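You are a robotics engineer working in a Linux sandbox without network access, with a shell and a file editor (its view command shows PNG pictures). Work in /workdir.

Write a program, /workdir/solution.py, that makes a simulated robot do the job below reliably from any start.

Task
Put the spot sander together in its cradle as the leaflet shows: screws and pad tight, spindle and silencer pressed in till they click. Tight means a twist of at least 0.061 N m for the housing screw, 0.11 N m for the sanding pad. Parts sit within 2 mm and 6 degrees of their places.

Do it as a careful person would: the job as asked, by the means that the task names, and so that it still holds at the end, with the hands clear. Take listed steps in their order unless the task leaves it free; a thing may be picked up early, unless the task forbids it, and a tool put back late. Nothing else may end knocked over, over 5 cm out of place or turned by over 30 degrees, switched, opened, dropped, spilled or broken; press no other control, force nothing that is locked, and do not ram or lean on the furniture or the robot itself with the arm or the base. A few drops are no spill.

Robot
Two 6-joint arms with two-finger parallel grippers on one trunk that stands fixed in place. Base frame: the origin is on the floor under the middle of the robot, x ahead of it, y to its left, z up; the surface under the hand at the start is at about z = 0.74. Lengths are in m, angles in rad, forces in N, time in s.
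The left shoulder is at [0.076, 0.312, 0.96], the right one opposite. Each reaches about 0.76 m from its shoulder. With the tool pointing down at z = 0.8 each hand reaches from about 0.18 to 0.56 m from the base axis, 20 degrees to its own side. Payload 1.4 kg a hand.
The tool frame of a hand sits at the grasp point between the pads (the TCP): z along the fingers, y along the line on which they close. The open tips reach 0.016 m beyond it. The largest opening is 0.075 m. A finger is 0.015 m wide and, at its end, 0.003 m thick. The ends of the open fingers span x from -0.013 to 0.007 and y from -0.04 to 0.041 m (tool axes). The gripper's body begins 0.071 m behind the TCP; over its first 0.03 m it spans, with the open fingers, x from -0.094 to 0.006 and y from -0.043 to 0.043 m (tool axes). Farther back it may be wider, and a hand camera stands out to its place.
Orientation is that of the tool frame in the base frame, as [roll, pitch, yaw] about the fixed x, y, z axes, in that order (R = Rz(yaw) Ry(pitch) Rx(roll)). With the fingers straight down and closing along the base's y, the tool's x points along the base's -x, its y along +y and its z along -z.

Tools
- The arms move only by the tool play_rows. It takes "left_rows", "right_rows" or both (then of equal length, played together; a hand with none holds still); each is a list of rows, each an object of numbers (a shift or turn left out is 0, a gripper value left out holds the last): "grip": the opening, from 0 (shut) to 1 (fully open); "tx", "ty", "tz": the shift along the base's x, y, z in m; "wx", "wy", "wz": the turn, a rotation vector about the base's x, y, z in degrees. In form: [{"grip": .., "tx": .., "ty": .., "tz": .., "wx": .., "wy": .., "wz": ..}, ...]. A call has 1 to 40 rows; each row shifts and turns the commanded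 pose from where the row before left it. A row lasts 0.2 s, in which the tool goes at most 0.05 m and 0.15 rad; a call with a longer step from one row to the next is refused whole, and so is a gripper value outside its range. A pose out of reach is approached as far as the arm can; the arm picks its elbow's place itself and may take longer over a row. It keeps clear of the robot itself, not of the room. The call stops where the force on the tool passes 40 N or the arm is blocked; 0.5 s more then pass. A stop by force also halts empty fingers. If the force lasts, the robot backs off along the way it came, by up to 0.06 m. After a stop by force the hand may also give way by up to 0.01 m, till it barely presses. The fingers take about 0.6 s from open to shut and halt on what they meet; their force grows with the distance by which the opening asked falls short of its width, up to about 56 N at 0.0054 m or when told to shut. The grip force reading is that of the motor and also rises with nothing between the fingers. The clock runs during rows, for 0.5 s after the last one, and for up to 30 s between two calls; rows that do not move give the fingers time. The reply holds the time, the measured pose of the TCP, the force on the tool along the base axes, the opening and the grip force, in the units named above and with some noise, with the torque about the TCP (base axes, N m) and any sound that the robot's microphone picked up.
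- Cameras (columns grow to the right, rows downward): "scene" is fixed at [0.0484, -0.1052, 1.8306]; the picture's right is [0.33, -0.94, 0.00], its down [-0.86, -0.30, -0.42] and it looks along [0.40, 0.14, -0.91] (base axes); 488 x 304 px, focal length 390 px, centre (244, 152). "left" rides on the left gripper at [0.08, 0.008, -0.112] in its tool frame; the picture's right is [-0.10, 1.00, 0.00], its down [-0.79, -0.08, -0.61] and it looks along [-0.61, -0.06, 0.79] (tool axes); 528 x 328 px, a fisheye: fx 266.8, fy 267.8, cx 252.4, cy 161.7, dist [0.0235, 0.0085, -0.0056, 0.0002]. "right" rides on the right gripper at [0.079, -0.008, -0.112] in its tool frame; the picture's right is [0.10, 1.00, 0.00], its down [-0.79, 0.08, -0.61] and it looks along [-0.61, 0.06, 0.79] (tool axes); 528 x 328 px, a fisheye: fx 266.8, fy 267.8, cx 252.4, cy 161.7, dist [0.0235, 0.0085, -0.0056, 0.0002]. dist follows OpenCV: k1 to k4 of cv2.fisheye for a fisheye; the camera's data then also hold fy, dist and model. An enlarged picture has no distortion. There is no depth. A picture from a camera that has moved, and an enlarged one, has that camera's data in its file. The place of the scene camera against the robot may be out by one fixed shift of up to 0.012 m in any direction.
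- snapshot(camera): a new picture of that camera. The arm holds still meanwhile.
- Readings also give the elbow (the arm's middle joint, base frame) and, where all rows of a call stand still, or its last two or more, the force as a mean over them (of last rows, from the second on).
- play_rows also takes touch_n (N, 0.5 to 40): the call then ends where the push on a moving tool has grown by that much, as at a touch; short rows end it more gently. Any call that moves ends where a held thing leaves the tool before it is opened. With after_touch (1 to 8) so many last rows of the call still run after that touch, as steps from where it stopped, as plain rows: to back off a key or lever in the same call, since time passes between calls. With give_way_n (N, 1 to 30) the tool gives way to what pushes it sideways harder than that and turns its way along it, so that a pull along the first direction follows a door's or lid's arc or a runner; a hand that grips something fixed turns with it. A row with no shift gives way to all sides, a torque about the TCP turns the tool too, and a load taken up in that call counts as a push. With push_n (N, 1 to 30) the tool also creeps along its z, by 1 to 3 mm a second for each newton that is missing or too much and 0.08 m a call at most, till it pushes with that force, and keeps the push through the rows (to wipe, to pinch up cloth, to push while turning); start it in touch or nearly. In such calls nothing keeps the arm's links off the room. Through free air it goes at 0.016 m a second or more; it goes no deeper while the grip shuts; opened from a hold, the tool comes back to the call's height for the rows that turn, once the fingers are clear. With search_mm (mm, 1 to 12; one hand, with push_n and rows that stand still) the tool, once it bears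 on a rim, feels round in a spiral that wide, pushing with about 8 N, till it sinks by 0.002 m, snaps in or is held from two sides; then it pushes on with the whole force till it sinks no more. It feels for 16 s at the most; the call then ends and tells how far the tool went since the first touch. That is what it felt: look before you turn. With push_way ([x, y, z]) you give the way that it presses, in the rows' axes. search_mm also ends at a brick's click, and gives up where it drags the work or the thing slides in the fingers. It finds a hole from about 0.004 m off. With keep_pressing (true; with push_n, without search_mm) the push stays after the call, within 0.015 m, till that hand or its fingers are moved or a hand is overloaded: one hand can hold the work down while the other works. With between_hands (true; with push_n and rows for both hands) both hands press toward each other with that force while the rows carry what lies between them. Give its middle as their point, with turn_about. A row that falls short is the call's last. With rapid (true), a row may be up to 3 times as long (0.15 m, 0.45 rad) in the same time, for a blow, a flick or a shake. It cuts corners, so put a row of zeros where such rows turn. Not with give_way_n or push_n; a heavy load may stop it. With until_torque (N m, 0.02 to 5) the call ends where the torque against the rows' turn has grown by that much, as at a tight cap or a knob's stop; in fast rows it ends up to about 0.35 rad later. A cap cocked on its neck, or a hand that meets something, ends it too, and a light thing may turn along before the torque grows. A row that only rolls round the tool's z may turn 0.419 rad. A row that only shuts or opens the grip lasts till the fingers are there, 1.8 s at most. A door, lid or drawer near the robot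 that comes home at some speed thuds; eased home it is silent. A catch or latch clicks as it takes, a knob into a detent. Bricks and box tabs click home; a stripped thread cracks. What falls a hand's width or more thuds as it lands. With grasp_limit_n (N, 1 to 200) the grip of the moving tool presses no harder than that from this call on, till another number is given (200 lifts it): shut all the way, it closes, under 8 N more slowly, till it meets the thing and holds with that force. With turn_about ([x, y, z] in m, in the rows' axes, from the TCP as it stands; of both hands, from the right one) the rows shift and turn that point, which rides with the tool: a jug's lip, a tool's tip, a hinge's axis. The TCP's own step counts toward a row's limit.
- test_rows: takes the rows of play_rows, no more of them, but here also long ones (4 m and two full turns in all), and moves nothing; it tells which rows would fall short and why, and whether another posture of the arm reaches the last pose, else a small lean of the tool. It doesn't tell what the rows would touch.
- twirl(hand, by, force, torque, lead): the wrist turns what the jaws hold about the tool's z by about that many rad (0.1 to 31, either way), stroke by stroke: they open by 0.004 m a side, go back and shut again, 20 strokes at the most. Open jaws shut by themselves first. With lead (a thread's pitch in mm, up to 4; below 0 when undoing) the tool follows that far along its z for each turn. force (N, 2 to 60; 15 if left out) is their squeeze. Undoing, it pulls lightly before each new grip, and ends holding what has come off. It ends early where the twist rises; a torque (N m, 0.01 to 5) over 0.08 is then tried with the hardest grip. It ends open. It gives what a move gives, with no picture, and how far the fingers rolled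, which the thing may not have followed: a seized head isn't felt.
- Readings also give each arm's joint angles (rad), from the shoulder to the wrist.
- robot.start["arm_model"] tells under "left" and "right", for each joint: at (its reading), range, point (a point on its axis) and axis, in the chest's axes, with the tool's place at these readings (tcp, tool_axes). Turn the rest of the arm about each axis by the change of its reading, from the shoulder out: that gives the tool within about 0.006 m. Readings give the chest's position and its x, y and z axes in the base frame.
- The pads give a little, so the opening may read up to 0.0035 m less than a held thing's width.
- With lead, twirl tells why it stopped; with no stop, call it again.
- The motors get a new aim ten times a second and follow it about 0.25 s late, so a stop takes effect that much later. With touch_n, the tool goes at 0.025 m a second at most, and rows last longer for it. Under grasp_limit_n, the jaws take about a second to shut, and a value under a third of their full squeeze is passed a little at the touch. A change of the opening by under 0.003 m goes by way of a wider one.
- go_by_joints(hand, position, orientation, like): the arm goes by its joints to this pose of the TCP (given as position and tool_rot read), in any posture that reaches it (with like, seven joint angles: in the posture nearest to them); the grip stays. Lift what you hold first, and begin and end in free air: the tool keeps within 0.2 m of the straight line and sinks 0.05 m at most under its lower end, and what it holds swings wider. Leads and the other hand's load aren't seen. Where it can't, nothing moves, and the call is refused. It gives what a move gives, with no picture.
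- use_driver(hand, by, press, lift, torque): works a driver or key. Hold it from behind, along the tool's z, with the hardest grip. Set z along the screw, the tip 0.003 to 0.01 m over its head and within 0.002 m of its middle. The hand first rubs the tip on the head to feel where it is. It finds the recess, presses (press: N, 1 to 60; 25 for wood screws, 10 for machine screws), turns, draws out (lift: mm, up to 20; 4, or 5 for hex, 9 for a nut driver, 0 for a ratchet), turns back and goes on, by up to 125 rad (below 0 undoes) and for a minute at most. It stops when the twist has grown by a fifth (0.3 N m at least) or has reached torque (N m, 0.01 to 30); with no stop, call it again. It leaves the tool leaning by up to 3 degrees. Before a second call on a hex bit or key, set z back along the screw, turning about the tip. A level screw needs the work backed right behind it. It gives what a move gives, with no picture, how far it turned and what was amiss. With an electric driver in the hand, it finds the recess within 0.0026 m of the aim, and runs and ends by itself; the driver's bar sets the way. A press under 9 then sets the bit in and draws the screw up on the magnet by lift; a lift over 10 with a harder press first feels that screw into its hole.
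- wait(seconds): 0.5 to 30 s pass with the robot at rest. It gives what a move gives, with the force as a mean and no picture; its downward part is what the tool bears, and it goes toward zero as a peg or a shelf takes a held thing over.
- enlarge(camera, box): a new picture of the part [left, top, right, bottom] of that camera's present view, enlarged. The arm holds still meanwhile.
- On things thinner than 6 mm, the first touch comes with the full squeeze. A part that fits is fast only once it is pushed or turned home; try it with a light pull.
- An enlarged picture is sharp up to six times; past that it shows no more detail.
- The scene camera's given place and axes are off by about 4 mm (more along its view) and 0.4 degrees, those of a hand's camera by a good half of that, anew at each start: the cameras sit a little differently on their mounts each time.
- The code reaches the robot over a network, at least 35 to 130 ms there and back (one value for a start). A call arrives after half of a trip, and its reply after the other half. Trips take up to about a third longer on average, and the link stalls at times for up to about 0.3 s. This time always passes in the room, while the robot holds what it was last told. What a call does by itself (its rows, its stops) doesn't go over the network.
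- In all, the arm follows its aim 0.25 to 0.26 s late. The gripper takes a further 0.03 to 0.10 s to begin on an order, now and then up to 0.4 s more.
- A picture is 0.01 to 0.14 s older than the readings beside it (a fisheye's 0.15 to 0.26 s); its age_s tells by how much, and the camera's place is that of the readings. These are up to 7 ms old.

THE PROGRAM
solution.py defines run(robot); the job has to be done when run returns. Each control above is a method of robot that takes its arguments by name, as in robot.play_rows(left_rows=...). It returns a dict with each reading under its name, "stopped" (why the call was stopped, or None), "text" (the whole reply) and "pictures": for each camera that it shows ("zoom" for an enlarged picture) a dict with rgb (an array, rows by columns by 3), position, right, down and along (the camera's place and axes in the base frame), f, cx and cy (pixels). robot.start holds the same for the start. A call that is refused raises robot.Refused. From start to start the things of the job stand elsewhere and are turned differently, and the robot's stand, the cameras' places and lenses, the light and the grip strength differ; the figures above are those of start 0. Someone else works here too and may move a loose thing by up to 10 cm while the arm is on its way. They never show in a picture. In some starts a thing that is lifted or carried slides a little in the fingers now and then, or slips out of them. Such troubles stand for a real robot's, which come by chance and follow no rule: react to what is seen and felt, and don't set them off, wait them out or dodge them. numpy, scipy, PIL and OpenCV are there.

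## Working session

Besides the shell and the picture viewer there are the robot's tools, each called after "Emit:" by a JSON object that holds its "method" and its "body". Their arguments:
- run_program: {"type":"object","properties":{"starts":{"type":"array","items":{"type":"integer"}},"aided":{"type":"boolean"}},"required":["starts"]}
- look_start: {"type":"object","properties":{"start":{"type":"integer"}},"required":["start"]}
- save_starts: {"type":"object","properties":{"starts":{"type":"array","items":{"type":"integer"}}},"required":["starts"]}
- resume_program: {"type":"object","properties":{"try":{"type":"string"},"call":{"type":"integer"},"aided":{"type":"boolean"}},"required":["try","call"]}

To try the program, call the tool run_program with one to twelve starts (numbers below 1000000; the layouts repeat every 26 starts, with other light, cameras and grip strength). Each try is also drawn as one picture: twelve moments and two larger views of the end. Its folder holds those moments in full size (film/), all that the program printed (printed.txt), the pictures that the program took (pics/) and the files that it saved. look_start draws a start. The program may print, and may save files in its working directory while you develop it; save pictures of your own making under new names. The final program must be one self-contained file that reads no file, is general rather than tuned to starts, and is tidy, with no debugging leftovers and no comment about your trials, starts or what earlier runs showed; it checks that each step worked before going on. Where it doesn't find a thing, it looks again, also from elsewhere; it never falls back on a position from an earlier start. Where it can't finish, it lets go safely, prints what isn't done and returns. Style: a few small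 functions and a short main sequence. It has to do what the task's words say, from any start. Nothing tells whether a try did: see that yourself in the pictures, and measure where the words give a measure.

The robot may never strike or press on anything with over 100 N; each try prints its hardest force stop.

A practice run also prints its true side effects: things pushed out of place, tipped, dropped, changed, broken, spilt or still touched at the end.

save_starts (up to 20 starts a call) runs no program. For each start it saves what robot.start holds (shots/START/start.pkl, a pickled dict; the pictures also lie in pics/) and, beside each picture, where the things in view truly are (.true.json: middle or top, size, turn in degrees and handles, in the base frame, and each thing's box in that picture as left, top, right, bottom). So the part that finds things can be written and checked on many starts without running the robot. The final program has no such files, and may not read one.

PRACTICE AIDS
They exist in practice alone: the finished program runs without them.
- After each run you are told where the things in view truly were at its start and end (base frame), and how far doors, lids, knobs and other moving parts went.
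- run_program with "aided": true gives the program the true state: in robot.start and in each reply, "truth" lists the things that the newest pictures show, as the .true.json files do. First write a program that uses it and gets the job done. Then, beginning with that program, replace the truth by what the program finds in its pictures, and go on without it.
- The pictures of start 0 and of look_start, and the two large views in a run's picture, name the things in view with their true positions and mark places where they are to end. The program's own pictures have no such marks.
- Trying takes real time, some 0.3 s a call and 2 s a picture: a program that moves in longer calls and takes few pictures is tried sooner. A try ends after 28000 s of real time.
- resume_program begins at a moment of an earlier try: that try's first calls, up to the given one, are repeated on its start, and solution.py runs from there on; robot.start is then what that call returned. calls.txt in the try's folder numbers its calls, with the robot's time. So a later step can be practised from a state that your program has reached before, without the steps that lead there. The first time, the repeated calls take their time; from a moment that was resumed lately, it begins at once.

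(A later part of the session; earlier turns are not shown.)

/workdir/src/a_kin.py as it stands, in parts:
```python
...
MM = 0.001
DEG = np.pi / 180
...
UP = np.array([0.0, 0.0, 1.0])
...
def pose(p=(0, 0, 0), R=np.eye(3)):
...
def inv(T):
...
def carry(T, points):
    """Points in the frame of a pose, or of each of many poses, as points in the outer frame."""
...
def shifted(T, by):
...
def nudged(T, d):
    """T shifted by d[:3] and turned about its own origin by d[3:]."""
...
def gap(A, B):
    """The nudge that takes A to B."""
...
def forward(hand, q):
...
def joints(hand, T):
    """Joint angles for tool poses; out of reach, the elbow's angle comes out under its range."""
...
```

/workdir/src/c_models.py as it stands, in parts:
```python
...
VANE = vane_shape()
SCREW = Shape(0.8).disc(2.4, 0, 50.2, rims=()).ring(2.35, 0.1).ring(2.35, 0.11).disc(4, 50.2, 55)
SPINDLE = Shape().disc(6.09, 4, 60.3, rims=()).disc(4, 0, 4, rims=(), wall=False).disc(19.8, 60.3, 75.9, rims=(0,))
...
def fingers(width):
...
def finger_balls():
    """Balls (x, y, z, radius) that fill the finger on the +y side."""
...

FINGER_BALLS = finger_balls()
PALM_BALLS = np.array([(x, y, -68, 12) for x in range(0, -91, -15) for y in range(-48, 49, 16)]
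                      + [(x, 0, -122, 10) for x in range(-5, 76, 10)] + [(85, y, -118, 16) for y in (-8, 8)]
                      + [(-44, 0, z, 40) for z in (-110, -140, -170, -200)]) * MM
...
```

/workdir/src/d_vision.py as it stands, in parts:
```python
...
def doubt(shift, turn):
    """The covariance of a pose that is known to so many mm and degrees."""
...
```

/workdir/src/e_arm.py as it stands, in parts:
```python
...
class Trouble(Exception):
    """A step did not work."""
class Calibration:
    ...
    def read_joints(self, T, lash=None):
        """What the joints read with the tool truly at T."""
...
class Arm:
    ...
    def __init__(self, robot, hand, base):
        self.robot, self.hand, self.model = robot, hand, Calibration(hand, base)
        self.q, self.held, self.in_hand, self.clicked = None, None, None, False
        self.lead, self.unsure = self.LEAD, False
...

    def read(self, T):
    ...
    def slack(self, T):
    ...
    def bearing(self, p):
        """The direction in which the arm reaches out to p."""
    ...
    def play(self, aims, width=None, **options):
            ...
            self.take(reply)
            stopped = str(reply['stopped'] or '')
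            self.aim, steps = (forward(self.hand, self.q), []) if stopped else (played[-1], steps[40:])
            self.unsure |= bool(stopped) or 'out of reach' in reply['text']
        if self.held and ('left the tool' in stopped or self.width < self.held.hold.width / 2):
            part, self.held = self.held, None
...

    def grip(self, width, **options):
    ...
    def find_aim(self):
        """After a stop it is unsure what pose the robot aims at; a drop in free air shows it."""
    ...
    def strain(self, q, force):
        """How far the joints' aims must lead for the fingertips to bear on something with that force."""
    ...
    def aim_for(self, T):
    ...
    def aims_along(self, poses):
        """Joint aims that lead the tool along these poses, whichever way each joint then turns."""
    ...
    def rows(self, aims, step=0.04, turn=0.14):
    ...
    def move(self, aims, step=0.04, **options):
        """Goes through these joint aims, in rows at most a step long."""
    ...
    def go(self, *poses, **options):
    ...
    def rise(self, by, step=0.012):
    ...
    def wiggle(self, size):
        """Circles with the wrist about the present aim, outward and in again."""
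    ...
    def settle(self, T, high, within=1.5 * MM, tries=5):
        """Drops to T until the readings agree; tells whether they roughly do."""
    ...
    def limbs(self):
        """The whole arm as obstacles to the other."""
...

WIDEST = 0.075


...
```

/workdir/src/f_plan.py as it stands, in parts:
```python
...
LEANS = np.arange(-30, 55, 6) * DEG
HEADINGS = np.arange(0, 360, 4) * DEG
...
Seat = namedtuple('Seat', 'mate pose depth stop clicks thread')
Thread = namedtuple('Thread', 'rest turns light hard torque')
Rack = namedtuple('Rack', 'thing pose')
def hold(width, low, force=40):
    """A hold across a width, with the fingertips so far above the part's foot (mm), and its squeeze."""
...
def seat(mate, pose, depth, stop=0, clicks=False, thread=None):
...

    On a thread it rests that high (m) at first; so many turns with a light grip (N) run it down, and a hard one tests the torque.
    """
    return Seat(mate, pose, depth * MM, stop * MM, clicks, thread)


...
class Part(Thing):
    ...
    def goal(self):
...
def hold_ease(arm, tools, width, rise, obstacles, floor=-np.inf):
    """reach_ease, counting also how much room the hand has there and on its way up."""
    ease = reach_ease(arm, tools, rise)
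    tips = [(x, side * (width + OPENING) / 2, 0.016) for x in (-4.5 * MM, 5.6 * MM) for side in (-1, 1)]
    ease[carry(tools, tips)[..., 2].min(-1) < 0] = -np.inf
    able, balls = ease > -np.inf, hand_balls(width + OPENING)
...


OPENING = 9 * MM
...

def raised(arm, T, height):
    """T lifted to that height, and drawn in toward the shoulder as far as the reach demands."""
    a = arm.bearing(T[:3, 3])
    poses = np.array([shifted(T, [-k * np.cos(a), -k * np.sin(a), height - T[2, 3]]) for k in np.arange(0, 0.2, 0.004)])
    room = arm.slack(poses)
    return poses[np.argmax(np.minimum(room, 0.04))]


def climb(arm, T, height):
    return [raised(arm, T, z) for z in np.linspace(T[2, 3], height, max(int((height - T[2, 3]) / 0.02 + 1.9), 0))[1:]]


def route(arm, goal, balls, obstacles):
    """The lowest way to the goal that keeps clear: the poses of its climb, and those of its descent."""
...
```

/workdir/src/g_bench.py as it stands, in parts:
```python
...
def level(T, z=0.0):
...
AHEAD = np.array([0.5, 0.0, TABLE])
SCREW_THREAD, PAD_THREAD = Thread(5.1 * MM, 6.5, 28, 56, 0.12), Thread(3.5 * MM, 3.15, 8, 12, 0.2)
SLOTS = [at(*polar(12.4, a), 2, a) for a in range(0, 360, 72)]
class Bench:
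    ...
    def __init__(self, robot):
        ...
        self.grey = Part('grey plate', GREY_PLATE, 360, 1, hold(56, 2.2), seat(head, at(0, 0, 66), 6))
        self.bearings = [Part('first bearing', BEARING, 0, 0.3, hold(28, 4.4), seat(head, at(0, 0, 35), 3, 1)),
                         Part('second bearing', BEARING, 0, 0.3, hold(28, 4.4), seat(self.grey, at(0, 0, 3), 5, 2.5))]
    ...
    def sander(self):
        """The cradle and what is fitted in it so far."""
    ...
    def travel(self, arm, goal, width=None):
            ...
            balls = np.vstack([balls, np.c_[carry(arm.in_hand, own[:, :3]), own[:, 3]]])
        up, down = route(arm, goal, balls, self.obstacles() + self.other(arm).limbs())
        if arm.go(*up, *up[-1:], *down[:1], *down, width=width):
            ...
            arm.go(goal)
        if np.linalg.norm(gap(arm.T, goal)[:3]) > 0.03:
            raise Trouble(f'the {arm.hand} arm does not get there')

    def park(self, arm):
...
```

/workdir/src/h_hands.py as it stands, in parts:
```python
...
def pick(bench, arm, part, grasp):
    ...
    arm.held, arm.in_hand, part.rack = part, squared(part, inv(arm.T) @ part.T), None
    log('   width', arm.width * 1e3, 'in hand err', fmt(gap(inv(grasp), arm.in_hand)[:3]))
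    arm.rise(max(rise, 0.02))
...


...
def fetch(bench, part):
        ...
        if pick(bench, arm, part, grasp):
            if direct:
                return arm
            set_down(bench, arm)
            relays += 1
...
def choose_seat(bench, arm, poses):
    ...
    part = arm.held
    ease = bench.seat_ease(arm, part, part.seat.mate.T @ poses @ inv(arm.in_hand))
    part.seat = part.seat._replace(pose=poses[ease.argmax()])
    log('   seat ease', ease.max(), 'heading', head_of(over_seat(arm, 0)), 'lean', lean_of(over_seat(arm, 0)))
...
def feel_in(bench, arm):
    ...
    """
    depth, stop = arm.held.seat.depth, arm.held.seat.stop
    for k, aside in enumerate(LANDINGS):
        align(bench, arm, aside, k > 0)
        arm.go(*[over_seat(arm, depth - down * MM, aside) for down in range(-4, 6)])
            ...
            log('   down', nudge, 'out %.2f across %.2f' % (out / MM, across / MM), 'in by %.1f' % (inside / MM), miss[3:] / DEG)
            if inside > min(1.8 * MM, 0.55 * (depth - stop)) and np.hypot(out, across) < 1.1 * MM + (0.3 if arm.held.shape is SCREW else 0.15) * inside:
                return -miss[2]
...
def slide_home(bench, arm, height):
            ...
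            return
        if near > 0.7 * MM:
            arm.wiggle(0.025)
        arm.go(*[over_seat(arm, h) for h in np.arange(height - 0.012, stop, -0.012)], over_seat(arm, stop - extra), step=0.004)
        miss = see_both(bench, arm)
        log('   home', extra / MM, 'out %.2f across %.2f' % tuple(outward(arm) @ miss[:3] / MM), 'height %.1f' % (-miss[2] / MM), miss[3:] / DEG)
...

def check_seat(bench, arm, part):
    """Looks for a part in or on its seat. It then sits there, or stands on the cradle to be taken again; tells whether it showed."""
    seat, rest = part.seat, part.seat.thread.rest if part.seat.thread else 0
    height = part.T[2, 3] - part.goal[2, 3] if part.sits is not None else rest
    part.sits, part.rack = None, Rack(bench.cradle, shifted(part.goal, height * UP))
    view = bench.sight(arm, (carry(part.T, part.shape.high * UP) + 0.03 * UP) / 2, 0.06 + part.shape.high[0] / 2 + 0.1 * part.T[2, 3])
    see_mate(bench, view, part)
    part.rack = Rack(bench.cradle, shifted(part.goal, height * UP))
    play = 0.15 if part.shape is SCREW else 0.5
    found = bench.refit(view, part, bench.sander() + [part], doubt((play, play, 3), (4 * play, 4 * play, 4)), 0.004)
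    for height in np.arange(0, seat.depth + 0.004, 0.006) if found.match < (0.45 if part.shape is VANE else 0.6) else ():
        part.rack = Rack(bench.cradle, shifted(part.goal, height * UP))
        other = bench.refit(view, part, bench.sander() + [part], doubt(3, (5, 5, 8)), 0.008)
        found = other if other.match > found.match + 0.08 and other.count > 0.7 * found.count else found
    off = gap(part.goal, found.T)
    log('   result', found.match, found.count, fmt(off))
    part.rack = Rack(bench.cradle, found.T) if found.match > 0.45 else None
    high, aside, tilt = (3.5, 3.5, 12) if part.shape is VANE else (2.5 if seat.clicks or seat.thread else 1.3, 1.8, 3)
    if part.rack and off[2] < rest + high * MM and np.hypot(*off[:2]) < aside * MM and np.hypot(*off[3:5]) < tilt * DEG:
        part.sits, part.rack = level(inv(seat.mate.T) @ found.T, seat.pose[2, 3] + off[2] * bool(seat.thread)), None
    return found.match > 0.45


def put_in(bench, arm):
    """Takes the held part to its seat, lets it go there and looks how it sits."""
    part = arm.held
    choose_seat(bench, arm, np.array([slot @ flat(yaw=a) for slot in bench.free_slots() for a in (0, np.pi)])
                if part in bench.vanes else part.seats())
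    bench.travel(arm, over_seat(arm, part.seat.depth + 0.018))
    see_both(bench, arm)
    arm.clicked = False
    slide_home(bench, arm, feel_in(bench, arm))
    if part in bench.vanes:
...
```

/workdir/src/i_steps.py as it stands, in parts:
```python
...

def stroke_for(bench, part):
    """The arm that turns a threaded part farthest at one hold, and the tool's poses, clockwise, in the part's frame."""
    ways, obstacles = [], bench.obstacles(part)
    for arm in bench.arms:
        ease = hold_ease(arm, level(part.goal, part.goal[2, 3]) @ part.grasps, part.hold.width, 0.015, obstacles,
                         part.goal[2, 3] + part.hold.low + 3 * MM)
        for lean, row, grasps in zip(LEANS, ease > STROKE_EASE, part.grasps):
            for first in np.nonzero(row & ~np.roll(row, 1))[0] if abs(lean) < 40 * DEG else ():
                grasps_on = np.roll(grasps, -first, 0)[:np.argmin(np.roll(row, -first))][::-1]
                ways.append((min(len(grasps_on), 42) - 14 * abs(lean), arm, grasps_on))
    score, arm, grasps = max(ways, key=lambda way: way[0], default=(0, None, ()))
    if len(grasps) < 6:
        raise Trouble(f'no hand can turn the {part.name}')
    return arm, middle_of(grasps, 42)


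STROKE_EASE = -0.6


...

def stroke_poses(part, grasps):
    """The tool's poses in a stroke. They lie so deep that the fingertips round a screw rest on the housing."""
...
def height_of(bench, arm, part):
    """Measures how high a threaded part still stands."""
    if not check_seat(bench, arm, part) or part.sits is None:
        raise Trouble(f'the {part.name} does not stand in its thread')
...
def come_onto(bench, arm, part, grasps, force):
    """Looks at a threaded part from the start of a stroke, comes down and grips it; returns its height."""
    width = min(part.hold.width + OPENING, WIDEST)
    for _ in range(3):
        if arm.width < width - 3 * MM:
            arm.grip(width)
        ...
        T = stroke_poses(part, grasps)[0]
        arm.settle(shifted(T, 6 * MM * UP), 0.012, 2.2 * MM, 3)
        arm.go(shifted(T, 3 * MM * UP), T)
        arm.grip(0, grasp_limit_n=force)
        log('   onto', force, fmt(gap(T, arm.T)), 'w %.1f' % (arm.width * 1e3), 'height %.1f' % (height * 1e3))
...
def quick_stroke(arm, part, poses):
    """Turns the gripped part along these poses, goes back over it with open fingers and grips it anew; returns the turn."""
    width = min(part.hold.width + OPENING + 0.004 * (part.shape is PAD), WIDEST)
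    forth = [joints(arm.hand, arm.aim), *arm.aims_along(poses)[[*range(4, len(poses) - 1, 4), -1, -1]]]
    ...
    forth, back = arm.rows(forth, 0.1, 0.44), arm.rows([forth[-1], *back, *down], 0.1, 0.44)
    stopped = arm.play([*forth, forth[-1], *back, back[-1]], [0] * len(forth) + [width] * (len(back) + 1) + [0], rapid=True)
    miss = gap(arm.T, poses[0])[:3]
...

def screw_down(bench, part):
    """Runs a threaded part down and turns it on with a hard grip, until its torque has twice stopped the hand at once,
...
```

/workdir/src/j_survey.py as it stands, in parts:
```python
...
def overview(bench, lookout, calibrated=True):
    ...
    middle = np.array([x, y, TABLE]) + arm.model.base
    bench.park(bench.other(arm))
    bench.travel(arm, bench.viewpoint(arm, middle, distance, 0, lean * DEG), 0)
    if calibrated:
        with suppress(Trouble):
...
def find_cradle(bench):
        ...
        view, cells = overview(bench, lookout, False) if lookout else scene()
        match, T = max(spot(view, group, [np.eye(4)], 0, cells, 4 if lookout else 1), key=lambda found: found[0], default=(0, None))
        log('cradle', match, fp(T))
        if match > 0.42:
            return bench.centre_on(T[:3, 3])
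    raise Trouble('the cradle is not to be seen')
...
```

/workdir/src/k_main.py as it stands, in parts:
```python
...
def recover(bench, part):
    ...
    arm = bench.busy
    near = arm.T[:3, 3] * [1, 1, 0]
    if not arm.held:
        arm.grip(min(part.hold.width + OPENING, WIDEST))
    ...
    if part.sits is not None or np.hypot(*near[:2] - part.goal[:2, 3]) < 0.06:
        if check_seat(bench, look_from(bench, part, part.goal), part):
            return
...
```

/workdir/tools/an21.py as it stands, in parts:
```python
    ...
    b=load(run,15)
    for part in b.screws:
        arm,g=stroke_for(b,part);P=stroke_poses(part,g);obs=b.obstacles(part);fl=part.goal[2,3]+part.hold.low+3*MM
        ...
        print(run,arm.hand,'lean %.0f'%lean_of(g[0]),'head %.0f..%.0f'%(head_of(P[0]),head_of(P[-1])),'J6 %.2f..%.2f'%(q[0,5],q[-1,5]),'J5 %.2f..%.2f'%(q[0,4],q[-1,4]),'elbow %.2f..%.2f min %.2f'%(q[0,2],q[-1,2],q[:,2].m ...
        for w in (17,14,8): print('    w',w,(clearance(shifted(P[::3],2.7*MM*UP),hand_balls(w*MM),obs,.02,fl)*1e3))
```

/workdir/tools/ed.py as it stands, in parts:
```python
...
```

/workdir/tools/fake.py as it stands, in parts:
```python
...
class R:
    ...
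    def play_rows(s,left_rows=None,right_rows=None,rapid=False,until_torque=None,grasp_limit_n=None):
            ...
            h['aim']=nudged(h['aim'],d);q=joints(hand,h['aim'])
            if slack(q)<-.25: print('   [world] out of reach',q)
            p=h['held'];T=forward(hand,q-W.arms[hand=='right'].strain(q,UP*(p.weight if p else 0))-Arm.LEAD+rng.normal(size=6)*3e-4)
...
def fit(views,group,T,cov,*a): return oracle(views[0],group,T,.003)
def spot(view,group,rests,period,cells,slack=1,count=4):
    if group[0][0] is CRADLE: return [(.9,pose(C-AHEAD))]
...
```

```bash
cd /workdir; cat > /tmp/p.py <<'EOF'
exec(open('/workdir/tools/ed.py').read())
# 1 short rows
sub('e','''            stopped = str(reply['stopped'] or '')
            self.aim, steps = (forward(self.hand, self.q), []) if stopped else (played[-1], steps[40:])
            self.unsure |= bool(stopped) or 'out of reach' in reply['text']
''','''            stopped = str(reply['stopped'] or SHORT * (SHORT in reply['text']))
            self.aim, steps = (forward(self.hand, self.q), []) if stopped else (played[-1], steps[40:])
            self.unsure |= bool(stopped)
''')
sub('e','WIDEST = 0.075\n',"WIDEST, SHORT = 0.075, 'out of reach'\n")
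sub('e','self.q, self.held, self.in_hand, self.clicked = None, None, None, False','self.q, self.held, self.in_hand, self.planned, self.clicked = None, None, None, None, False')
span('g','        up, down = route(arm, goal','        if np.linalg.norm(gap(arm.T, goal)[:3]) > 0.03:','''        for again in (False, True):
            up, down = route(arm, goal, balls, self.obstacles() + self.other(arm).limbs())
            if arm.go(*up, *up[-1:], *down[:1], *down, width=width) not in ('', SHORT):
                raise Trouble(f'the {arm.hand} arm was stopped on its way')
            off = gap(arm.T, goal)
            if again or not arm.unsure and np.linalg.norm(off[:3]) < 0.014 and np.linalg.norm(off[3:]) < 3 * DEG:
                break
            log('   resync', fmt(off))
            arm.find_aim()
''')
# 2 raised
span('f','def raised(','def climb(','''def raised(arm, T, height):
    """T lifted to that height, and leant outward or drawn inward as far as the wrist or the elbow demands."""
    a, T = arm.bearing(T[:3, 3]), shifted(T, (height - T[2, 3]) * UP)
    inward = -np.array([np.cos(a), np.sin(a), 0])
    way = np.r_[0, 0, 0, 4 * np.cross(UP, inward)] if arm.model.read_joints(T)[3] > 1.35 else np.r_[inward, 0, 0, 0]
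    poses = np.array([nudged(T, k * way) for k in np.arange(0, 0.2, 0.004)])
    return poses[np.argmax(np.minimum(arm.slack(poses), 0.05))]


''')
# 3 choose_seat
sub('h','''    ease = bench.seat_ease(arm, part, part.seat.mate.T @ poses @ inv(arm.in_hand))
''','''    actual, planned = (part.seat.mate.T @ poses @ inv(in_hand) for in_hand in (arm.in_hand, arm.planned))
    ease = np.max([bench.seat_ease(arm, part, actual), bench.seat_ease(arm, part, planned) - 1, arm.slack(actual) - 20], 0)
''')
sub('h','''    log('   width', arm.width''','''    arm.planned = squared(part, inv(grasp))
    log('   width', arm.width''')
# 4 check_seat
span('h','def check_seat(','def put_in(','''def check_seat(bench, arm, part):
    """Looks for a part in or on its seat. It then sits there, or stands on the cradle to be taken again; tells whether it showed.
    A part that has been turned in its thread stays there."""
    def stand(height):
        part.sits, part.rack = None, Rack(bench.cradle, shifted(part.goal, height * UP))
    seat, thread = part.seat, part.seat.thread
    rest, caught = (thread.rest, part.turns_left < thread.turns) if thread else (0, False)
    height = rest * max(part.turns_left, 0) / thread.turns if thread else 0
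    stand(height)
    view = bench.sight(arm, (carry(part.T, part.shape.high * UP) + 0.03 * UP) / 2, 0.06 + part.shape.high[0] / 2 + 0.1 * part.T[2, 3])
    see_mate(bench, view, part)
    stand(height)
    play, wide = (0.15, doubt((0.4, 0.4, 3), (0.6, 0.6, 4))) if part.shape is SCREW else (0.5, doubt(3, (5, 5, 8)))
    found = bench.refit(view, part, bench.sander() + [part], doubt((play, play, 3), (4 * play, 4 * play, 4)), 0.004)
    if found.match < (0.45 if part.shape is VANE else 0.6):
        for height in np.linspace(0, rest, 3) if caught else np.arange(0, seat.depth + 0.004, 0.006):
            stand(height)
            other = bench.refit(view, part, bench.sander() + [part], wide, 0.003 if caught else 0.008)
            found = other if other.match > found.match + 0.08 and other.count > (0.5 if thread else 0.7) * found.count else found
    off, shown = gap(part.goal, found.T), found.match > 0.45
    log('   result', found.match, found.count, fmt(off))
    high, aside, tilt = (3.5, 3.5, 12) if part.shape is VANE else (2.5 if seat.clicks or thread else 1.3, 1.8, 3)
    if shown and off[2] < rest + high * MM and np.hypot(*off[:2]) < aside * MM and np.hypot(*off[3:5]) < tilt * DEG:
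        part.sits, part.rack = level(inv(seat.mate.T) @ found.T, seat.pose[2, 3] + off[2] * bool(thread)), None
    elif caught:
        part.sits, part.rack, shown = seat.pose, None, False
    else:
        part.rack = Rack(bench.cradle, found.T) if shown else None
    return shown


''')
sub('k','''        if check_seat(bench, look_from(bench, part, part.goal), part):''','''        if check_seat(bench, look_from(bench, part, part.goal), part) or part.sits is not None:''')
# 5 bearings
s=open('/workdir/src/g_bench.py').read();open('/workdir/src/g_bench.py','w').write(s.replace('hold(28, 4.4)','hold(28, 5.1)'))
sub('h','''            if direct:
                return arm
''','''            too_deep = part in bench.bearings and relays < 2 and carry(inv(arm.in_hand), TIP_CORNERS)[:, 2].min() < 2.9 * MM
            if direct and not too_deep:
                return arm
''')
sub('c','FINGER_BALLS = finger_balls()\n','FINGER_BALLS = finger_balls()\nTIP_CORNERS = np.array([(-4.5, 0, 16), (5.6, 0, 16)]) * MM\n')
sub('f','''    tips = [(x, side * (width + OPENING) / 2, 0.016) for x in (-4.5 * MM, 5.6 * MM) for side in (-1, 1)]
''','''    tips = np.vstack([TIP_CORNERS + [0, side * (width + OPENING) / 2, 0] for side in (-1, 1)])
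''')
# 6 cradle
sub('j','''spot(view, group, [np.eye(4)], 0, cells, 4 if lookout else 1)''','''spot(view, group, [np.eye(4)], 0, cells, 4 if lookout else 1, 24)''')
sub('j','        if match > 0.42:\n            return bench.centre_on','        if match > (0.45 if lookout else 0.66):\n            return bench.centre_on')
# 9
sub('h','''    depth, stop = arm.held.seat.depth, arm.held.seat.stop
    for k, aside in enumerate(LANDINGS):''','''    depth, stop = arm.held.seat.depth, arm.held.seat.stop
    play, tilt = {SPINDLE: (3.2 * MM, 0.15), SCREW: (1.1 * MM, 0.3)}.get(arm.held.shape, (1.1 * MM, 0.15))
    for k, aside in enumerate(LANDINGS):''')
sub('h','< 1.1 * MM + (0.3 if arm.held.shape is SCREW else 0.15) * inside:','< play + tilt * inside:')
sub('h','''        if near > 0.7 * MM:
            arm.wiggle(0.025)
''','''        if near > 0.7 * MM:
            arm.go(over_seat(arm, max(height - 4 * MM, stop - extra)), step=0.006)
            arm.wiggle(0.025)
''')
# 7, 8 strokes
sub('f',"Thread = namedtuple('Thread', 'rest turns light hard torque')","Thread = namedtuple('Thread', 'rest turns opening light hard press slide torque')")
sub('f','''    On a thread it rests that high (m) at first; so many turns with a light grip (N) run it down, and a hard one tests the torque.
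''','''    On a thread it rests that high (m) at first, and so many turns with a light grip (N) run it down. A hard grip that
    bears down on it (N) then slides so far round it (rad), and last tests the torque.
''')
sub('g','SCREW_THREAD, PAD_THREAD = Thread(5.1 * MM, 6.5, 28, 56, 0.12), Thread(3.5 * MM, 3.15, 8, 12, 0.2)','''SCREW_THREAD = Thread(rest=5.1 * MM, turns=6.5, opening=0.0145, light=28, hard=56, press=5, slide=5.2, torque=0.12)
PAD_THREAD = Thread(rest=3.5 * MM, turns=3.15, opening=WIDEST, light=8, hard=12, press=0, slide=0, torque=0.2)''')
span('i','def stroke_for(','def stroke_poses(','''def stroke_for(bench, part):
    """The arm that turns a threaded part best, and the tool's poses in a stroke, clockwise, in the part's frame.
    A good stroke is long, and begins with room for the fingers and with the elbow well bent."""
    ways, obstacles, tools = [], bench.obstacles(part), level(part.goal, part.goal[2, 3]) @ part.grasps
    for arm in bench.arms:
        ease = hold_ease(arm, tools, part.hold.width, 0.025, obstacles, part.goal[2, 3] + part.hold.low + 3 * MM)
        able, elbow = (ease > -0.6) & (np.abs(LEANS) < 40 * DEG)[:, None], arm.model.read_joints(tools)[..., 2]
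        for i, j in np.argwhere(able):
            on = (j - np.arange(42)) % len(HEADINGS)
            on = on[np.cumprod(able[i, on]) > 0]
            if len(on) > 5:
                ways.append((np.log(len(on)) + 0.6 * ease[i, j] - 1.5 * max(0.85 - elbow[i, j], 0), arm, part.grasps[i, on]))
    if not ways:
        raise Trouble(f'no hand can turn the {part.name}')
    return max(ways, key=lambda way: way[0])[1:]


''')
sub('i','    if not check_seat(bench, arm, part) or part.sits is None:','    if not check_seat(bench, arm, part) or part.sits is None:')
sub('i','''    width = min(part.hold.width + OPENING, WIDEST)
    for _ in range(3):
        if arm.width < width - 3 * MM:''','''    width = part.seat.thread.opening
    for _ in range(3):
        if arm.width < width - 3 * MM:''')
sub('i','''        arm.settle(shifted(T, 6 * MM * UP), 0.012, 2.2 * MM, 3)
        arm.go(shifted(T, 3 * MM * UP), T)
''','''        arm.settle(shifted(T, 0.017 * UP), 0.01, 2 * MM, 3)
        arm.go(*[shifted(T, up * MM * UP) for up in (11, 6, 3, 0)])
''')
span('i','    width = min(part.hold.width + OPENING + 0.004','    stopped = arm.play(','''    width = part.seat.thread.opening
    forth = [joints(arm.hand, arm.aim), *arm.aims_along(poses)[[*range(4, len(poses) - 1, 4), -1, -1]]]
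    back = [arm.aim_for(T) for T in shifted(poses[:0:-6], 0.021 * UP)] + arm.drop(poses[0], 0.017)
    forth, back = arm.rows(forth, 0.1, 0.44), arm.rows([forth[-1], *back], 0.1, 0.44)
''')
span('i','def screw_down(',None,'''def firm_stroke(arm, part, poses, test):
    """Turns the gripped part slowly along these poses, bearing down on it, or as a test only until it takes the torque.
    Returns the turn, and whether the torque ended it."""
    thread, aims = part.seat.thread, arm.aims_along(poses)[[*range(1, len(poses)), -1]]
    if test:
        stopped = arm.move(aims, until_torque=thread.torque)
    else:
        stopped = arm.move([q + arm.strain(q, -thread.press * UP) for q in aims[::2]])
    log('   hard', turn_so_far(arm, poses) / DEG, test, stopped[30:60], 'w %.1f' % (arm.width * 1e3), (arm.T[:3, 3] - poses[int(turn_so_far(arm, poses) / HEADINGS[1] + .5)][:3, 3]) * 1e3)
    return turn_so_far(arm, poses), 'torque grew' in stopped


def screw_down(bench, part):
    """Runs a threaded part down and turns it on with a hard grip, until its torque has twice stopped the hand at once,
    or the fingers have slid two turns round the seated part."""
    arm, grasps = stroke_for(bench, part)
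    log('##### screw down', part.name, arm.hand, len(grasps) * 4, 'lean', lean_of(grasps[0]))
    thread, stops, slid, height = part.seat.thread, 0, 0, run_down(bench, arm, part, grasps)
    arm.grip(0, grasp_limit_n=thread.hard)
    for _ in range(30):
        turn, stopped = firm_stroke(arm, part, stroke_poses(part, grasps[:30]), slid >= thread.slide)
        stops, slid = stops + stopped if turn < 30 * DEG else 0, slid + turn * (height < MM)
        if stops == 2 or slid > 12:
            break
        height = come_onto(bench, arm, part, grasps, thread.hard)
    arm.grip(thread.opening)
    arm.rise(0.03)
    if stops < 2 and slid < 12 or height_of(bench, arm, part) > 1.5 * MM:
        raise Trouble(f'the {part.name} does not come tight')
''')
EOF
python3 /tmp/p.py && sed -i "s/def spot(view,group,rests,period,cells,slack=1,count=4)/def spot(view,group,rests,period,cells,slack=1,count=4)/" tools/fake.py && sed -i 's/for w in (17,14,8)/for w in (14.5,)/; s/for part in b.screws:/for part in b.screws+[b.pad]:\n        if part is b.pad: b.spindle.sits=b.spindle.seat.pose;b.spindle.rack=None/' tools/an21.py && python3 tools/an21.py 024_start0 024_start17 024_start1 024_start5 024_start6 024_start13 | cut -c1-170
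```

```text
024_start0 left lean 30 head 0..-108 J6 -0.52..1.44 J5 0.29..-0.50 elbow 1.35..0.75 min 0.75 J4 0.57..1.25
    w 14.5 [3.5 3.5 2.6 2.3 2.6 3.7 5.2 7.1 7.2 5.3]
024_start0 left lean 30 head 32..-72 J6 -1.25..0.61 J5 0.52..-0.30 elbow 0.90..1.29 min 0.90 J4 1.08..0.63
    w 14.5 [7.9 6.5 4.7 3.3 2.5 2.3 2.9 3.6 3.3]
024_start0 left lean 30 head -12..-56 J6 -0.35..0.39 J5 0.21..-0.19 elbow 0.99..0.98 min 0.98 J4 0.69..0.70
    w 14.5 [2.6 4.4 4.4 2.6]
024_start0 left lean 36 head 28..-100 J6 -1.32..0.94 J5 0.63..-0.51 elbow -1.69..-1.32 min -1.69 J4 2.40..2.00
    w 14.5 [20. 20. 20. 20. 20. 20. 20. 20. 20. 20. 20.]
024_start17 left lean 30 head -1..-113 J6 -0.52..1.52 J5 0.25..-0.52 elbow 1.46..0.79 min 0.79 J4 0.44..1.21
    w 14.5 [3.5 3.5 2.6 2.3 2.7 3.7 5.3 7.2 7.2 5.3]
024_start17 left lean 36 head 43..-73 J6 -1.54..0.60 J5 0.61..-0.40 elbow 0.86..1.55 min 0.86 J4 1.14..0.34
    w 14.5 [7.  9.  7.6 5.8 4.3 3.3 2.9 3.2 3.8 3.3]
024_start17 left lean 24 head -17..-65 J6 -0.30..0.52 J5 0.11..-0.23 elbow 0.86..0.75 min 0.75 J4 0.78..0.88
    w 14.5 [4.7 6.7 5.3 3.5 2. ]
024_start17 left lean 36 head 36..-104 J6 -1.53..0.99 J5 0.61..-0.55 elbow -1.80..-1.30 min -1.80 J4 2.48..1.94
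    w 14.5 [20. 20. 20. 20. 20. 20. 20. 20. 20. 20. 20. 20.]
024_start1 left lean 36 head 4..-108 J6 -0.61..1.42 J5 0.40..-0.64 elbow 1.35..0.71 min 0.71 J4 0.46..1.14
    w 14.5 [3.3 3.8 3.2 2.9 3.3 4.3 5.8 7.6 9.  7. ]
024_start1 right lean 30 head 112..-52 J6 -1.53..1.53 J5 0.56..-0.49 elbow 1.02..1.04 min 1.02 J4 1.18..1.16
    w 14.5 [3.6 2.9 2.3 2.5 3.3 4.7 6.5 7.9 5.9 4.2 2.9 2.3 2.4 3.2]
024_start1 right lean 36 head 92..48 J6 -1.19..-0.34 J5 0.63..0.28 elbow 0.88..1.45 min 0.88 J4 1.03..0.37
    w 14.5 [2.9 3.1 3.8 3.3]
024_start1 right lean 36 head 96..-44 J6 -1.82..0.80 J5 0.65..-0.44 elbow -0.08..1.18 min -0.08 J4 1.94..0.75
    w 14.5 [20. 20. 20. 20. 20. 20. 20. 20. 20. 20. 20. 20.]
024_start5 left lean 30 head 1..-115 J6 -0.42..1.71 J5 0.20..-0.54 elbow 1.57..0.83 min 0.83 J4 0.43..1.32
    w 14.5 [3.5 3.5 2.6 2.3 2.7 3.7 5.3 7.2 7.2 5.3]
024_start5 left lean 36 head 45..-71 J6 -1.43..0.71 J5 0.58..-0.46 elbow 1.14..1.62 min 1.14 J4 1.02..0.40
    w 14.5 [6.9 8.9 7.6 5.8 4.3 3.3 2.9 3.1 3.8 3.3]
024_start5 left lean 24 head -11..-67 J6 -0.28..0.69 J5 0.09..-0.30 elbow 1.05..0.92 min 0.92 J4 0.74..0.89
    w 14.5 [4.1 6.  6.  4.1 2.4]
024_start5 left lean 24 head 40..-104 J6 -1.47..1.09 J5 0.38..-0.40 elbow -1.51..-1.29 min -1.51 J4 2.41..2.15
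    w 14.5 [20. 20. 20. 20. 20. 20. 20. 20. 20. 20. 20. 20. 20.]
024_start6 left lean 36 head 0..-84 J6 -0.64..0.79 J5 0.39..-0.50 elbow 0.89..0.70 min 0.70 J4 0.78..0.95
    w 14.5 [3.7 3.7 3.  3.  3.6 4.7 6.4 8.3]
024_start6 right lean 36 head 44..-64 J6 -0.35..1.69 J5 0.23..-0.63 elbow 1.82..1.02 min 1.02 J4 0.25..1.29
    w 14.5 [7.  9.  7.6 5.8 4.3 3.3 2.9 3.2 3.8 3.3]
024_start6 right lean 24 head 8..-48 J6 0.22..1.23 J5 -0.11..-0.40 elbow 1.15..0.70 min 0.70 J4 0.75..1.26
    w 14.5 [1.6 2.9 4.7 6.7 5.3]
024_start6 right lean 30 head 96..-52 J6 -1.88..0.83 J5 0.50..-0.41 elbow -0.17..0.87 min -0.17 J4 2.02..1.03
    w 14.5 [20. 20. 20. 20. 20. 20. 20. 20. 20. 20. 20. 20. 20.]
024_start13 left lean 30 head 1..-103 J6 -0.50..1.37 J5 0.29..-0.50 elbow 1.30..0.71 min 0.71 J4 0.63..1.26
    w 14.5 [3.5 3.5 2.6 2.3 2.7 3.7 5.3 7.2 7.2]
024_start13 left lean 30 head 29..-71 J6 -1.15..0.63 J5 0.50..-0.30 elbow 0.87..1.24 min 0.87 J4 1.09..0.68
    w 14.5 [7.9 5.9 4.2 2.9 2.3 2.4 3.2 3.7 2.8]
024_start13 left lean 30 head -11..-55 J6 -0.34..0.40 J5 0.21..-0.20 elbow 0.89..0.88 min 0.88 J4 0.77..0.79
    w 14.5 [2.6 4.4 4.4 2.6]
024_start13 right lean 36 head 88..-28 J6 -1.52..0.62 J5 0.64..-0.37 elbow 0.10..1.26 min 0.10 J4 1.69..0.62
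    w 14.5 [20. 20. 20. 20. 20. 20. 20. 20. 20. 20.]
```

```bash
cd /workdir; cat > /tmp/p.py <<'EOF'
exec(open('/workdir/tools/ed.py').read())
sub('i','0.6 * ease[i, j] - 1.5 * max(0.85 - elbow[i, j], 0)','0.42 * ease[i, j]')
sub('i','''        able, elbow = (ease > -0.6) & (np.abs(LEANS) < 40 * DEG)[:, None], arm.model.read_joints(tools)[..., 2]''','''        able = (ease > -0.6) & (np.abs(LEANS) < 40 * DEG)[:, None]''')
sub('i','part.hold.width, 0.025, obstacles','part.hold.width, 0.02, obstacles')
sub('i','and begins with room for the fingers and with the elbow well bent.','and begins with room for the fingers.')
sub('i','''        bench.park(bench.other(arm))
        bench.travel(arm, shifted(stroke_poses''','''        bench.park(bench.other(arm))
        arm.unsure = True
        bench.travel(arm, shifted(stroke_poses''')
sub('k','''    near = arm.T[:3, 3] * [1, 1, 0]
''','''    near, arm.unsure = arm.T[:3, 3] * [1, 1, 0], True
''')
sub('tools/an21.py','b.spindle.rack=None','b.pad.sits=b.pad.seat.pose')
EOF
python3 /tmp/p.py;  python3 tools/an21.py 024_start0 024_start17 024_start1 024_start5 024_start6 024_start13 | cut -c1-170 | paste - - | sed 's/024_start//; s/\t */ /'
```

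```text
0 left lean 36 head 4..-112 J6 -0.58..1.56 J5 0.39..-0.61 elbow 1.48..0.65 min 0.65 J4 0.43..1.34 w 14.5 [3.3 3.8 3.1 2.9 3.3 4.3 5.8 7.6 9.  7. ]
0 right lean 36 head 112..-44 J6 -1.49..1.47 J5 0.65..-0.60 elbow 0.80..0.83 min 0.80 J4 1.24..1.22 w 14.5 [3.8 3.2 2.9 3.3 4.3 5.8 7.6 9.  7.  5.2 3.9 3.1 2.9 3.4]
0 left lean 30 head -8..-56 J6 -0.42..0.39 J5 0.25..-0.19 elbow 0.96..0.98 min 0.96 J4 0.72..0.70 w 14.5 [2.2 3.7 5.2 3.1 1.7]
0 left lean 36 head 28..-100 J6 -1.11..1.23 J5 0.59..-0.58 elbow 0.89..0.74 min 0.74 J4 1.05..1.19 w 14.5 [20. 20. 20. 20. 20. 20. 20. 20. 20. 20. 20.]
17 left lean 30 head 3..-117 J6 -0.60..1.60 J5 0.29..-0.52 elbow 1.44..0.68 min 0.68 J4 0.47..1.30 w 14.5 [3.3 3.6 2.9 2.3 2.5 3.3 4.7 6.5 7.9 5.9 4.2]
17 right lean 30 head 115..-49 J6 -1.47..1.57 J5 0.52..-0.53 elbow 0.86..0.74 min 0.74 J4 1.17..1.27 w 14.5 [3.7 3.2 2.4 2.3 2.9 4.2 5.9 7.9 6.5 4.7 3.3 2.5 2.3 2.9]
17 left lean 24 head -9..-65 J6 -0.44..0.52 J5 0.16..-0.23 elbow 0.82..0.75 min 0.75 J4 0.82..0.88 w 14.5 [3.5 5.3 6.7 4.7 2.9]
17 left lean 36 head 35..-105 J6 -1.29..1.32 J5 0.58..-0.61 elbow 0.85..0.74 min 0.74 J4 1.08..1.18 w 14.5 [20. 20. 20. 20. 20. 20. 20. 20. 20. 20. 20. 20.]
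1 left lean 36 head 4..-108 J6 -0.61..1.42 J5 0.40..-0.64 elbow 1.35..0.71 min 0.71 J4 0.46..1.14 w 14.5 [3.3 3.8 3.2 2.9 3.3 4.3 5.8 7.6 9.  7. ]
1 right lean 30 head 112..-52 J6 -1.53..1.53 J5 0.56..-0.49 elbow 1.02..1.04 min 1.02 J4 1.18..1.16 w 14.5 [3.6 2.9 2.3 2.5 3.3 4.7 6.5 7.9 5.9 4.2 2.9 2.3 2.4 3.2]
1 right lean 36 head 96..48 J6 -1.28..-0.34 J5 0.64..0.28 elbow 0.76..1.45 min 0.76 J4 1.14..0.37 w 14.5 [2.9 3.  3.7 3.6 2.2]
1 right lean 36 head 100..-44 J6 -1.30..1.39 J5 0.65..-0.58 elbow 0.83..0.74 min 0.74 J4 1.20..1.28 w 14.5 [20. 20. 20. 20. 20. 20. 20. 20. 20. 20. 20. 20. 20.]
5 left lean 6 head 85..-3 J6 -1.85..-0.34 J5 0.07..0.01 elbow 0.98..0.69 min 0.69 J4 1.22..1.23 w 14.5 [8.4 6.4 4.6 3.3 2.5 2.3 2.7 3.3]
5 left lean 36 head 45..-71 J6 -1.43..0.71 J5 0.58..-0.46 elbow 1.14..1.62 min 1.14 J4 1.02..0.40 w 14.5 [6.9 8.9 7.6 5.8 4.3 3.3 2.9 3.1 3.8 3.3]
5 left lean 24 head 9..-67 J6 -0.63..0.69 J5 0.22..-0.30 elbow 0.95..0.92 min 0.92 J4 0.86..0.89 w 14.5 [1.6 2.9 4.7 6.7 5.3 3.5 2. ]
5 left lean 30 head 45..-107 J6 -1.33..1.48 J5 0.47..-0.54 elbow 0.88..0.72 min 0.72 J4 1.19..1.34 w 14.5 [20. 20. 20. 20. 20. 20. 20. 20. 20. 20. 20. 20. 20.]
6 left lean 36 head 4..-84 J6 -0.72..0.79 J5 0.43..-0.50 elbow 0.82..0.70 min 0.70 J4 0.84..0.95 w 14.5 [3.3 3.8 3.2 2.9 3.3 4.3 5.8 7.6]
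6 right lean 30 head 112..-52 J6 -1.67..1.40 J5 0.52..-0.52 elbow 1.05..1.22 min 1.05 J4 1.26..1.06 w 14.5 [3.6 2.9 2.3 2.5 3.3 4.7 6.5 7.9 5.9 4.2 2.9 2.3 2.4 3.2]
6 right lean 24 head 8..-48 J6 0.22..1.23 J5 -0.11..-0.40 elbow 1.15..0.70 min 0.70 J4 0.75..1.26 w 14.5 [1.6 2.9 4.7 6.7 5.3]
6 right lean 24 head 92..-52 J6 -1.22..1.36 J5 0.39..-0.42 elbow 0.85..0.71 min 0.71 J4 1.26..1.38 w 14.5 [20. 20. 20. 20. 20. 20. 20. 20. 20. 20. 20. 20. 20.]
13 left lean 30 head 5..-103 J6 -0.57..1.37 J5 0.33..-0.50 elbow 1.27..0.71 min 0.71 J4 0.66..1.26 w 14.5 [3.3 3.6 2.9 2.3 2.5 3.3 4.7 6.5 7.9 5.9]
13 right lean 36 head 113..-47 J6 -1.48..1.58 J5 0.64..-0.62 elbow 0.79..0.73 min 0.73 J4 1.25..1.31 w 14.5 [3.8 3.2 2.9 3.3 4.3 5.8 7.6 9.  7.  5.2 3.9 3.1 2.9 3.4]
13 left lean 30 head -7..-55 J6 -0.41..0.40 J5 0.25..-0.20 elbow 0.86..0.88 min 0.86 J4 0.81..0.79 w 14.5 [2.2 3.7 5.2 3.1 1.7]
13 left lean 36 head 25..-95 J6 -1.01..1.16 J5 0.57..-0.57 elbow 0.86..0.72 min 0.72 J4 1.05..1.18 w 14.5 [20. 20. 20. 20. 20. 20. 20. 20. 20. 20. 20.]
```

```bash
cd /workdir; cat > /tmp/p.py <<'EOF'
exec(open('/workdir/tools/ed.py').read())
sub('i','0.42 * ease[i, j]','0.42 * ease[i, j] - 1.3 * max(LEANS[i] - 30 * DEG, 0)')
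sub('i','''(np.abs(LEANS) < 40 * DEG)[:, None]''','''(np.abs(LEANS) < 40 * DEG)[:, None] & (np.abs(arm.model.read_joints(tools)[..., 5]) < 1.7)''')
EOF
python3 /tmp/p.py;  python3 tools/an21.py 024_start0 024_start1 024_start5 024_start6 024_start13 024_start18 | cut -c1-170 | paste - - | sed 's/024_start//; s/\t */ /; s/J5.*elbow/elbow/; s/J4.*w 14.5//' | cut -c1-110; for s in 1 7; do python3 tools/fake.py $s 2>&1 | tail -22 | cut -c1-150; done
```

```text
0 left lean 30 head 4..-108 J6 -0.59..1.44 elbow 1.33..0.75 min 0.75  [3.3 3.6 2.9 2.3 2.4 3.3 4.7 6.5 7.9 5.8
0 right lean 30 head 108..-44 J6 -1.37..1.44 elbow 0.86..0.79 min 0.79  [3.5 2.6 2.3 2.7 3.7 5.3 7.2 7.2 5.3 3
0 left lean 30 head -8..-56 J6 -0.42..0.39 elbow 0.96..0.98 min 0.96  [2.2 3.7 5.2 3.1 1.7]
0 left lean 30 head 24..-96 J6 -1.02..1.13 elbow 0.81..0.69 min 0.69  [20. 20. 20. 20. 20. 20. 20. 20. 20. 20.
1 left lean 30 head 4..-104 J6 -0.62..1.32 elbow 1.19..0.72 min 0.72  [3.3 3.6 2.9 2.3 2.5 3.3 4.7 6.5 7.9 5.9
1 right lean 30 head 112..-52 J6 -1.53..1.53 elbow 1.02..1.04 min 1.02  [3.6 2.9 2.3 2.5 3.3 4.7 6.5 7.9 5.9 4
1 left lean 30 head -16..-56 J6 -0.30..0.37 elbow 0.78..0.80 min 0.78  [3.1 5.2 3.7 2.2]
1 right lean 30 head 96..-40 J6 -1.20..1.28 elbow 0.82..0.76 min 0.76  [20. 20. 20. 20. 20. 20. 20. 20. 20. 20
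5 left lean 30 head 5..-111 J6 -0.50..1.63 elbow 1.55..0.91 min 0.91  [3.3 3.6 2.9 2.3 2.5 3.3 4.7 6.5 7.9 5.9
5 left lean 30 head 45..-71 J6 -1.40..0.71 elbow 1.11..1.49 min 1.11  [5.8 7.8 6.5 4.7 3.3 2.4 2.3 2.9 3.6 3.3
5 left lean 24 head 9..-67 J6 -0.63..0.69 elbow 0.95..0.92 min 0.92  [1.6 2.9 4.7 6.7 5.3 3.5 2. ]
5 left lean 30 head 45..-107 J6 -1.33..1.48 elbow 0.88..0.72 min 0.72  [20. 20. 20. 20. 20. 20. 20. 20. 20. 20
6 left lean 36 head 4..-84 J6 -0.72..0.79 elbow 0.82..0.70 min 0.70  [3.3 3.8 3.2 2.9 3.3 4.3 5.8 7.6]
6 right lean 30 head 112..-52 J6 -1.67..1.40 elbow 1.05..1.22 min 1.05  [3.6 2.9 2.3 2.5 3.3 4.7 6.5 7.9 5.9 4
6 right lean 24 head 8..-48 J6 0.22..1.23 elbow 1.15..0.70 min 0.70  [1.6 2.9 4.7 6.7 5.3]
6 right lean 24 head 92..-52 J6 -1.22..1.36 elbow 0.85..0.71 min 0.71  [20. 20. 20. 20. 20. 20. 20. 20. 20. 20
13 left lean 30 head 5..-103 J6 -0.57..1.37 elbow 1.27..0.71 min 0.71  [3.3 3.6 2.9 2.3 2.5 3.3 4.7 6.5 7.9 5.
13 right lean 30 head 109..-47 J6 -1.36..1.54 elbow 0.86..0.71 min 0.71  [3.5 2.6 2.3 2.7 3.7 5.3 7.2 7.2 5.3 
13 left lean 30 head -7..-55 J6 -0.41..0.40 elbow 0.86..0.88 min 0.86  [2.2 3.7 5.2 3.1 1.7]
13 left lean 30 head 17..-87 J6 -0.85..0.99 elbow 0.83..0.72 min 0.72  [20. 20. 20. 20. 20. 20. 20. 20. 20.]
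18 left lean 30 head 4..-104 J6 -0.54..1.41 elbow 1.30..0.73 min 0.73  [3.3 3.6 2.9 2.3 2.5 3.3 4.7 6.5 7.9 5.
18 right lean 30 head 108..-40 J6 -1.36..1.36 elbow 0.81..0.80 min 0.80  [3.5 2.6 2.3 2.7 3.7 5.3 7.2 7.2 5.3 
18 left lean 30 head -8..-56 J6 -0.37..0.44 elbow 0.92..0.92 min 0.92  [2.2 3.8 5.2 3.1 1.7]
18 left lean 30 head 20..-88 J6 -0.89..1.03 elbow 0.83..0.76 min 0.76  [20. 20. 20. 20. 20. 20. 20. 20. 20. 20
   resync [0.09 0.04 0.57 0.08 0.01 -0.01]
   hard 0.0 True asked w 7.0 [ 0.65 -0.38  0.1 ]
   resync [-0.40 0.45 0.10 0.06 0.05 -0.13]
   hard 4.0 True asked w 7.0 [-0.82  3.41  1.83]
##### spindle right ease 0.31 direct False lean 42.0
   resync [-0.25 0.31 0.15 0.08 0.11 -0.06]
   better place [(np.float64(0.5037761749078264), np.int64(271)), (np.float64(0.29151599177895765), np.int64(260)), (np.float64(0.2780569678480546), n
   [world] on table spindle [-222.73 92.51 4.94 -23.85 73.53 30.42]
##### spindle left ease 0.32 direct True lean 42.0
   clicked True [-0.02 0.00 0.01 0.18 -0.21 0.05]
##### silencer right ease 1.17 direct True lean 12.0
   clicked True [-0.00 -0.01 -0.43 0.23 0.09 -0.03]
##### pad right ease 1.11 direct True lean 18.0
   [world] few edges spindle 9
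##### screw down pad right 140 lean 30.0
   resync [-0.66 0.04 0.01 -0.02 0.15 0.03]
   resync [0.11 -0.40 -0.07 -0.05 0.00 -0.09]
   hard 0.0 True asked w 61.0 [-0.17 -0.87 -1.84]
   resync [-0.27 -0.05 0.19 -0.05 0.13 -0.08]
   hard 4.0 True asked w 61.0 [-1.46  2.14  3.95]
   resync [-0.13 0.25 0.04 0.03 -0.01 -0.22]
sim 1393 off: []
   resync [0.17 0.05 -0.10 0.00 -0.05 0.01]
   hard 0.0 True asked w 7.0 [-0.14 -0.35 -0.53]
   resync [-0.08 0.16 0.26 0.12 0.06 -0.11]
   hard 4.0 True asked w 7.0 [1.93 2.21 4.8 ]
##### spindle right ease -0.41 direct False lean 66.0
   resync [-0.32 0.41 -0.00 0.00 0.03 -0.16]
   better place [(np.float64(0.10585392396685357), np.int64(138)), (np.float64(0.4688742469478885), np.int64(136)), (np.float64(0.4338300152308068), n
   [world] on table spindle [-181.60 -337.47 4.94 -73.44 48.56 93.67]
##### spindle right ease 0.32 direct True lean 42.0
##### spindle left ease 0.27 direct True lean -30.0
   clicked True [-0.01 0.00 0.00 -0.10 -0.12 -0.17]
##### silencer right ease 0.92 direct True lean 24.0
   clicked True [0.01 -0.03 -0.12 0.22 0.17 0.10]
##### pad right ease 0.57 direct True lean 36.0
##### screw down pad left 168 lean 12.0
   resync [-0.04 0.15 0.13 0.05 0.05 0.07]
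   resync [-0.28 -0.20 0.63 0.04 -0.03 -0.10]
   hard 0.0 True asked w 61.0 [-0.39  0.06 -1.63]
   resync [-0.32 -0.09 0.39 0.03 0.06 -0.13]
   hard 4.0 True asked w 61.0 [0.92 1.62 3.21]
   resync [0.08 0.13 0.14 0.01 -0.03 -0.20]
sim 1360 off: []
```

```bash
cd /workdir; sed -i "s/if slack(q)<-.25: print/if slack(q+[0,0,.15,0,0,0])<-.03: print/; s/'   resync',//" tools/fake.py; (for s in 16 2 9 14; do python3 tools/fake.py $s > /tmp/f$s.txt 2>&1; done) & (for s in 12 15 19 17; do python3 tools/fake.py $s > /tmp/f$s.txt 2>&1; done); wait; for s in 16 2 9 14 12 15 19 17; do echo "s$s: $(grep -c 'out of reach' /tmp/f$s.txt) $(grep -h 'TROU\|STOP\|Error' /tmp/f$s.txt | head -3) $(grep 'screw down' /tmp/f$s.txt | cut -d' ' -f5-8 | tr '\n' '|') $(tail -1 /tmp/f$s.txt)"; grep -m2 'out of reach' /tmp/f$s.txt; done
```

```text
s16: 0  left 116 lean 30.0|right 164 lean 30.0|left 52 lean 30.0|left 124 lean 30.0| sim 1420 off: []
s2: 0  left 116 lean 30.0|right 164 lean 30.0|left 52 lean 30.0|left 124 lean 30.0| sim 1396 off: []
s9: 0  left 116 lean 30.0|right 164 lean 30.0|left 52 lean 30.0|left 124 lean 30.0| sim 1423 off: []
s14: 3  left 104 lean 30.0|right 168 lean 30.0|right 48 lean 24.0|right 140 lean 30.0| sim 1389 off: []
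   [world] out of reach [-0.58  1.37  0.24  1.33 -0.37  1.03]
   [world] out of reach [-0.58  1.37  0.24  1.32 -0.37  1.01]
s12: 0  left 116 lean 30.0|right 164 lean 30.0|left 52 lean 30.0|left 124 lean 30.0| sim 1393 off: []
s15: 12  left 100 lean 36.0|right 168 lean 30.0|right 76 lean 18.0|right 160 lean 18.0| sim 1334 off: []
   [world] out of reach [-0.63  1.36  0.3   1.14 -0.39  0.79]
   [world] out of reach [-0.63  1.36  0.3   1.17 -0.42  0.88]
s19: 3  right 128 lean 0.0|right 168 lean 30.0|right 152 lean 6.0|right 168 lean 12.0| sim 1252 off: []
   [world] out of reach [-0.75  1.36  0.29  1.16 -0.41  0.83]
   [world] out of reach [-0.75  1.37  0.27  1.16 -0.4   0.81]
s17: 0  left 116 lean 30.0|right 164 lean 30.0|left 52 lean 30.0|left 124 lean 30.0| sim 1418 off: []
```

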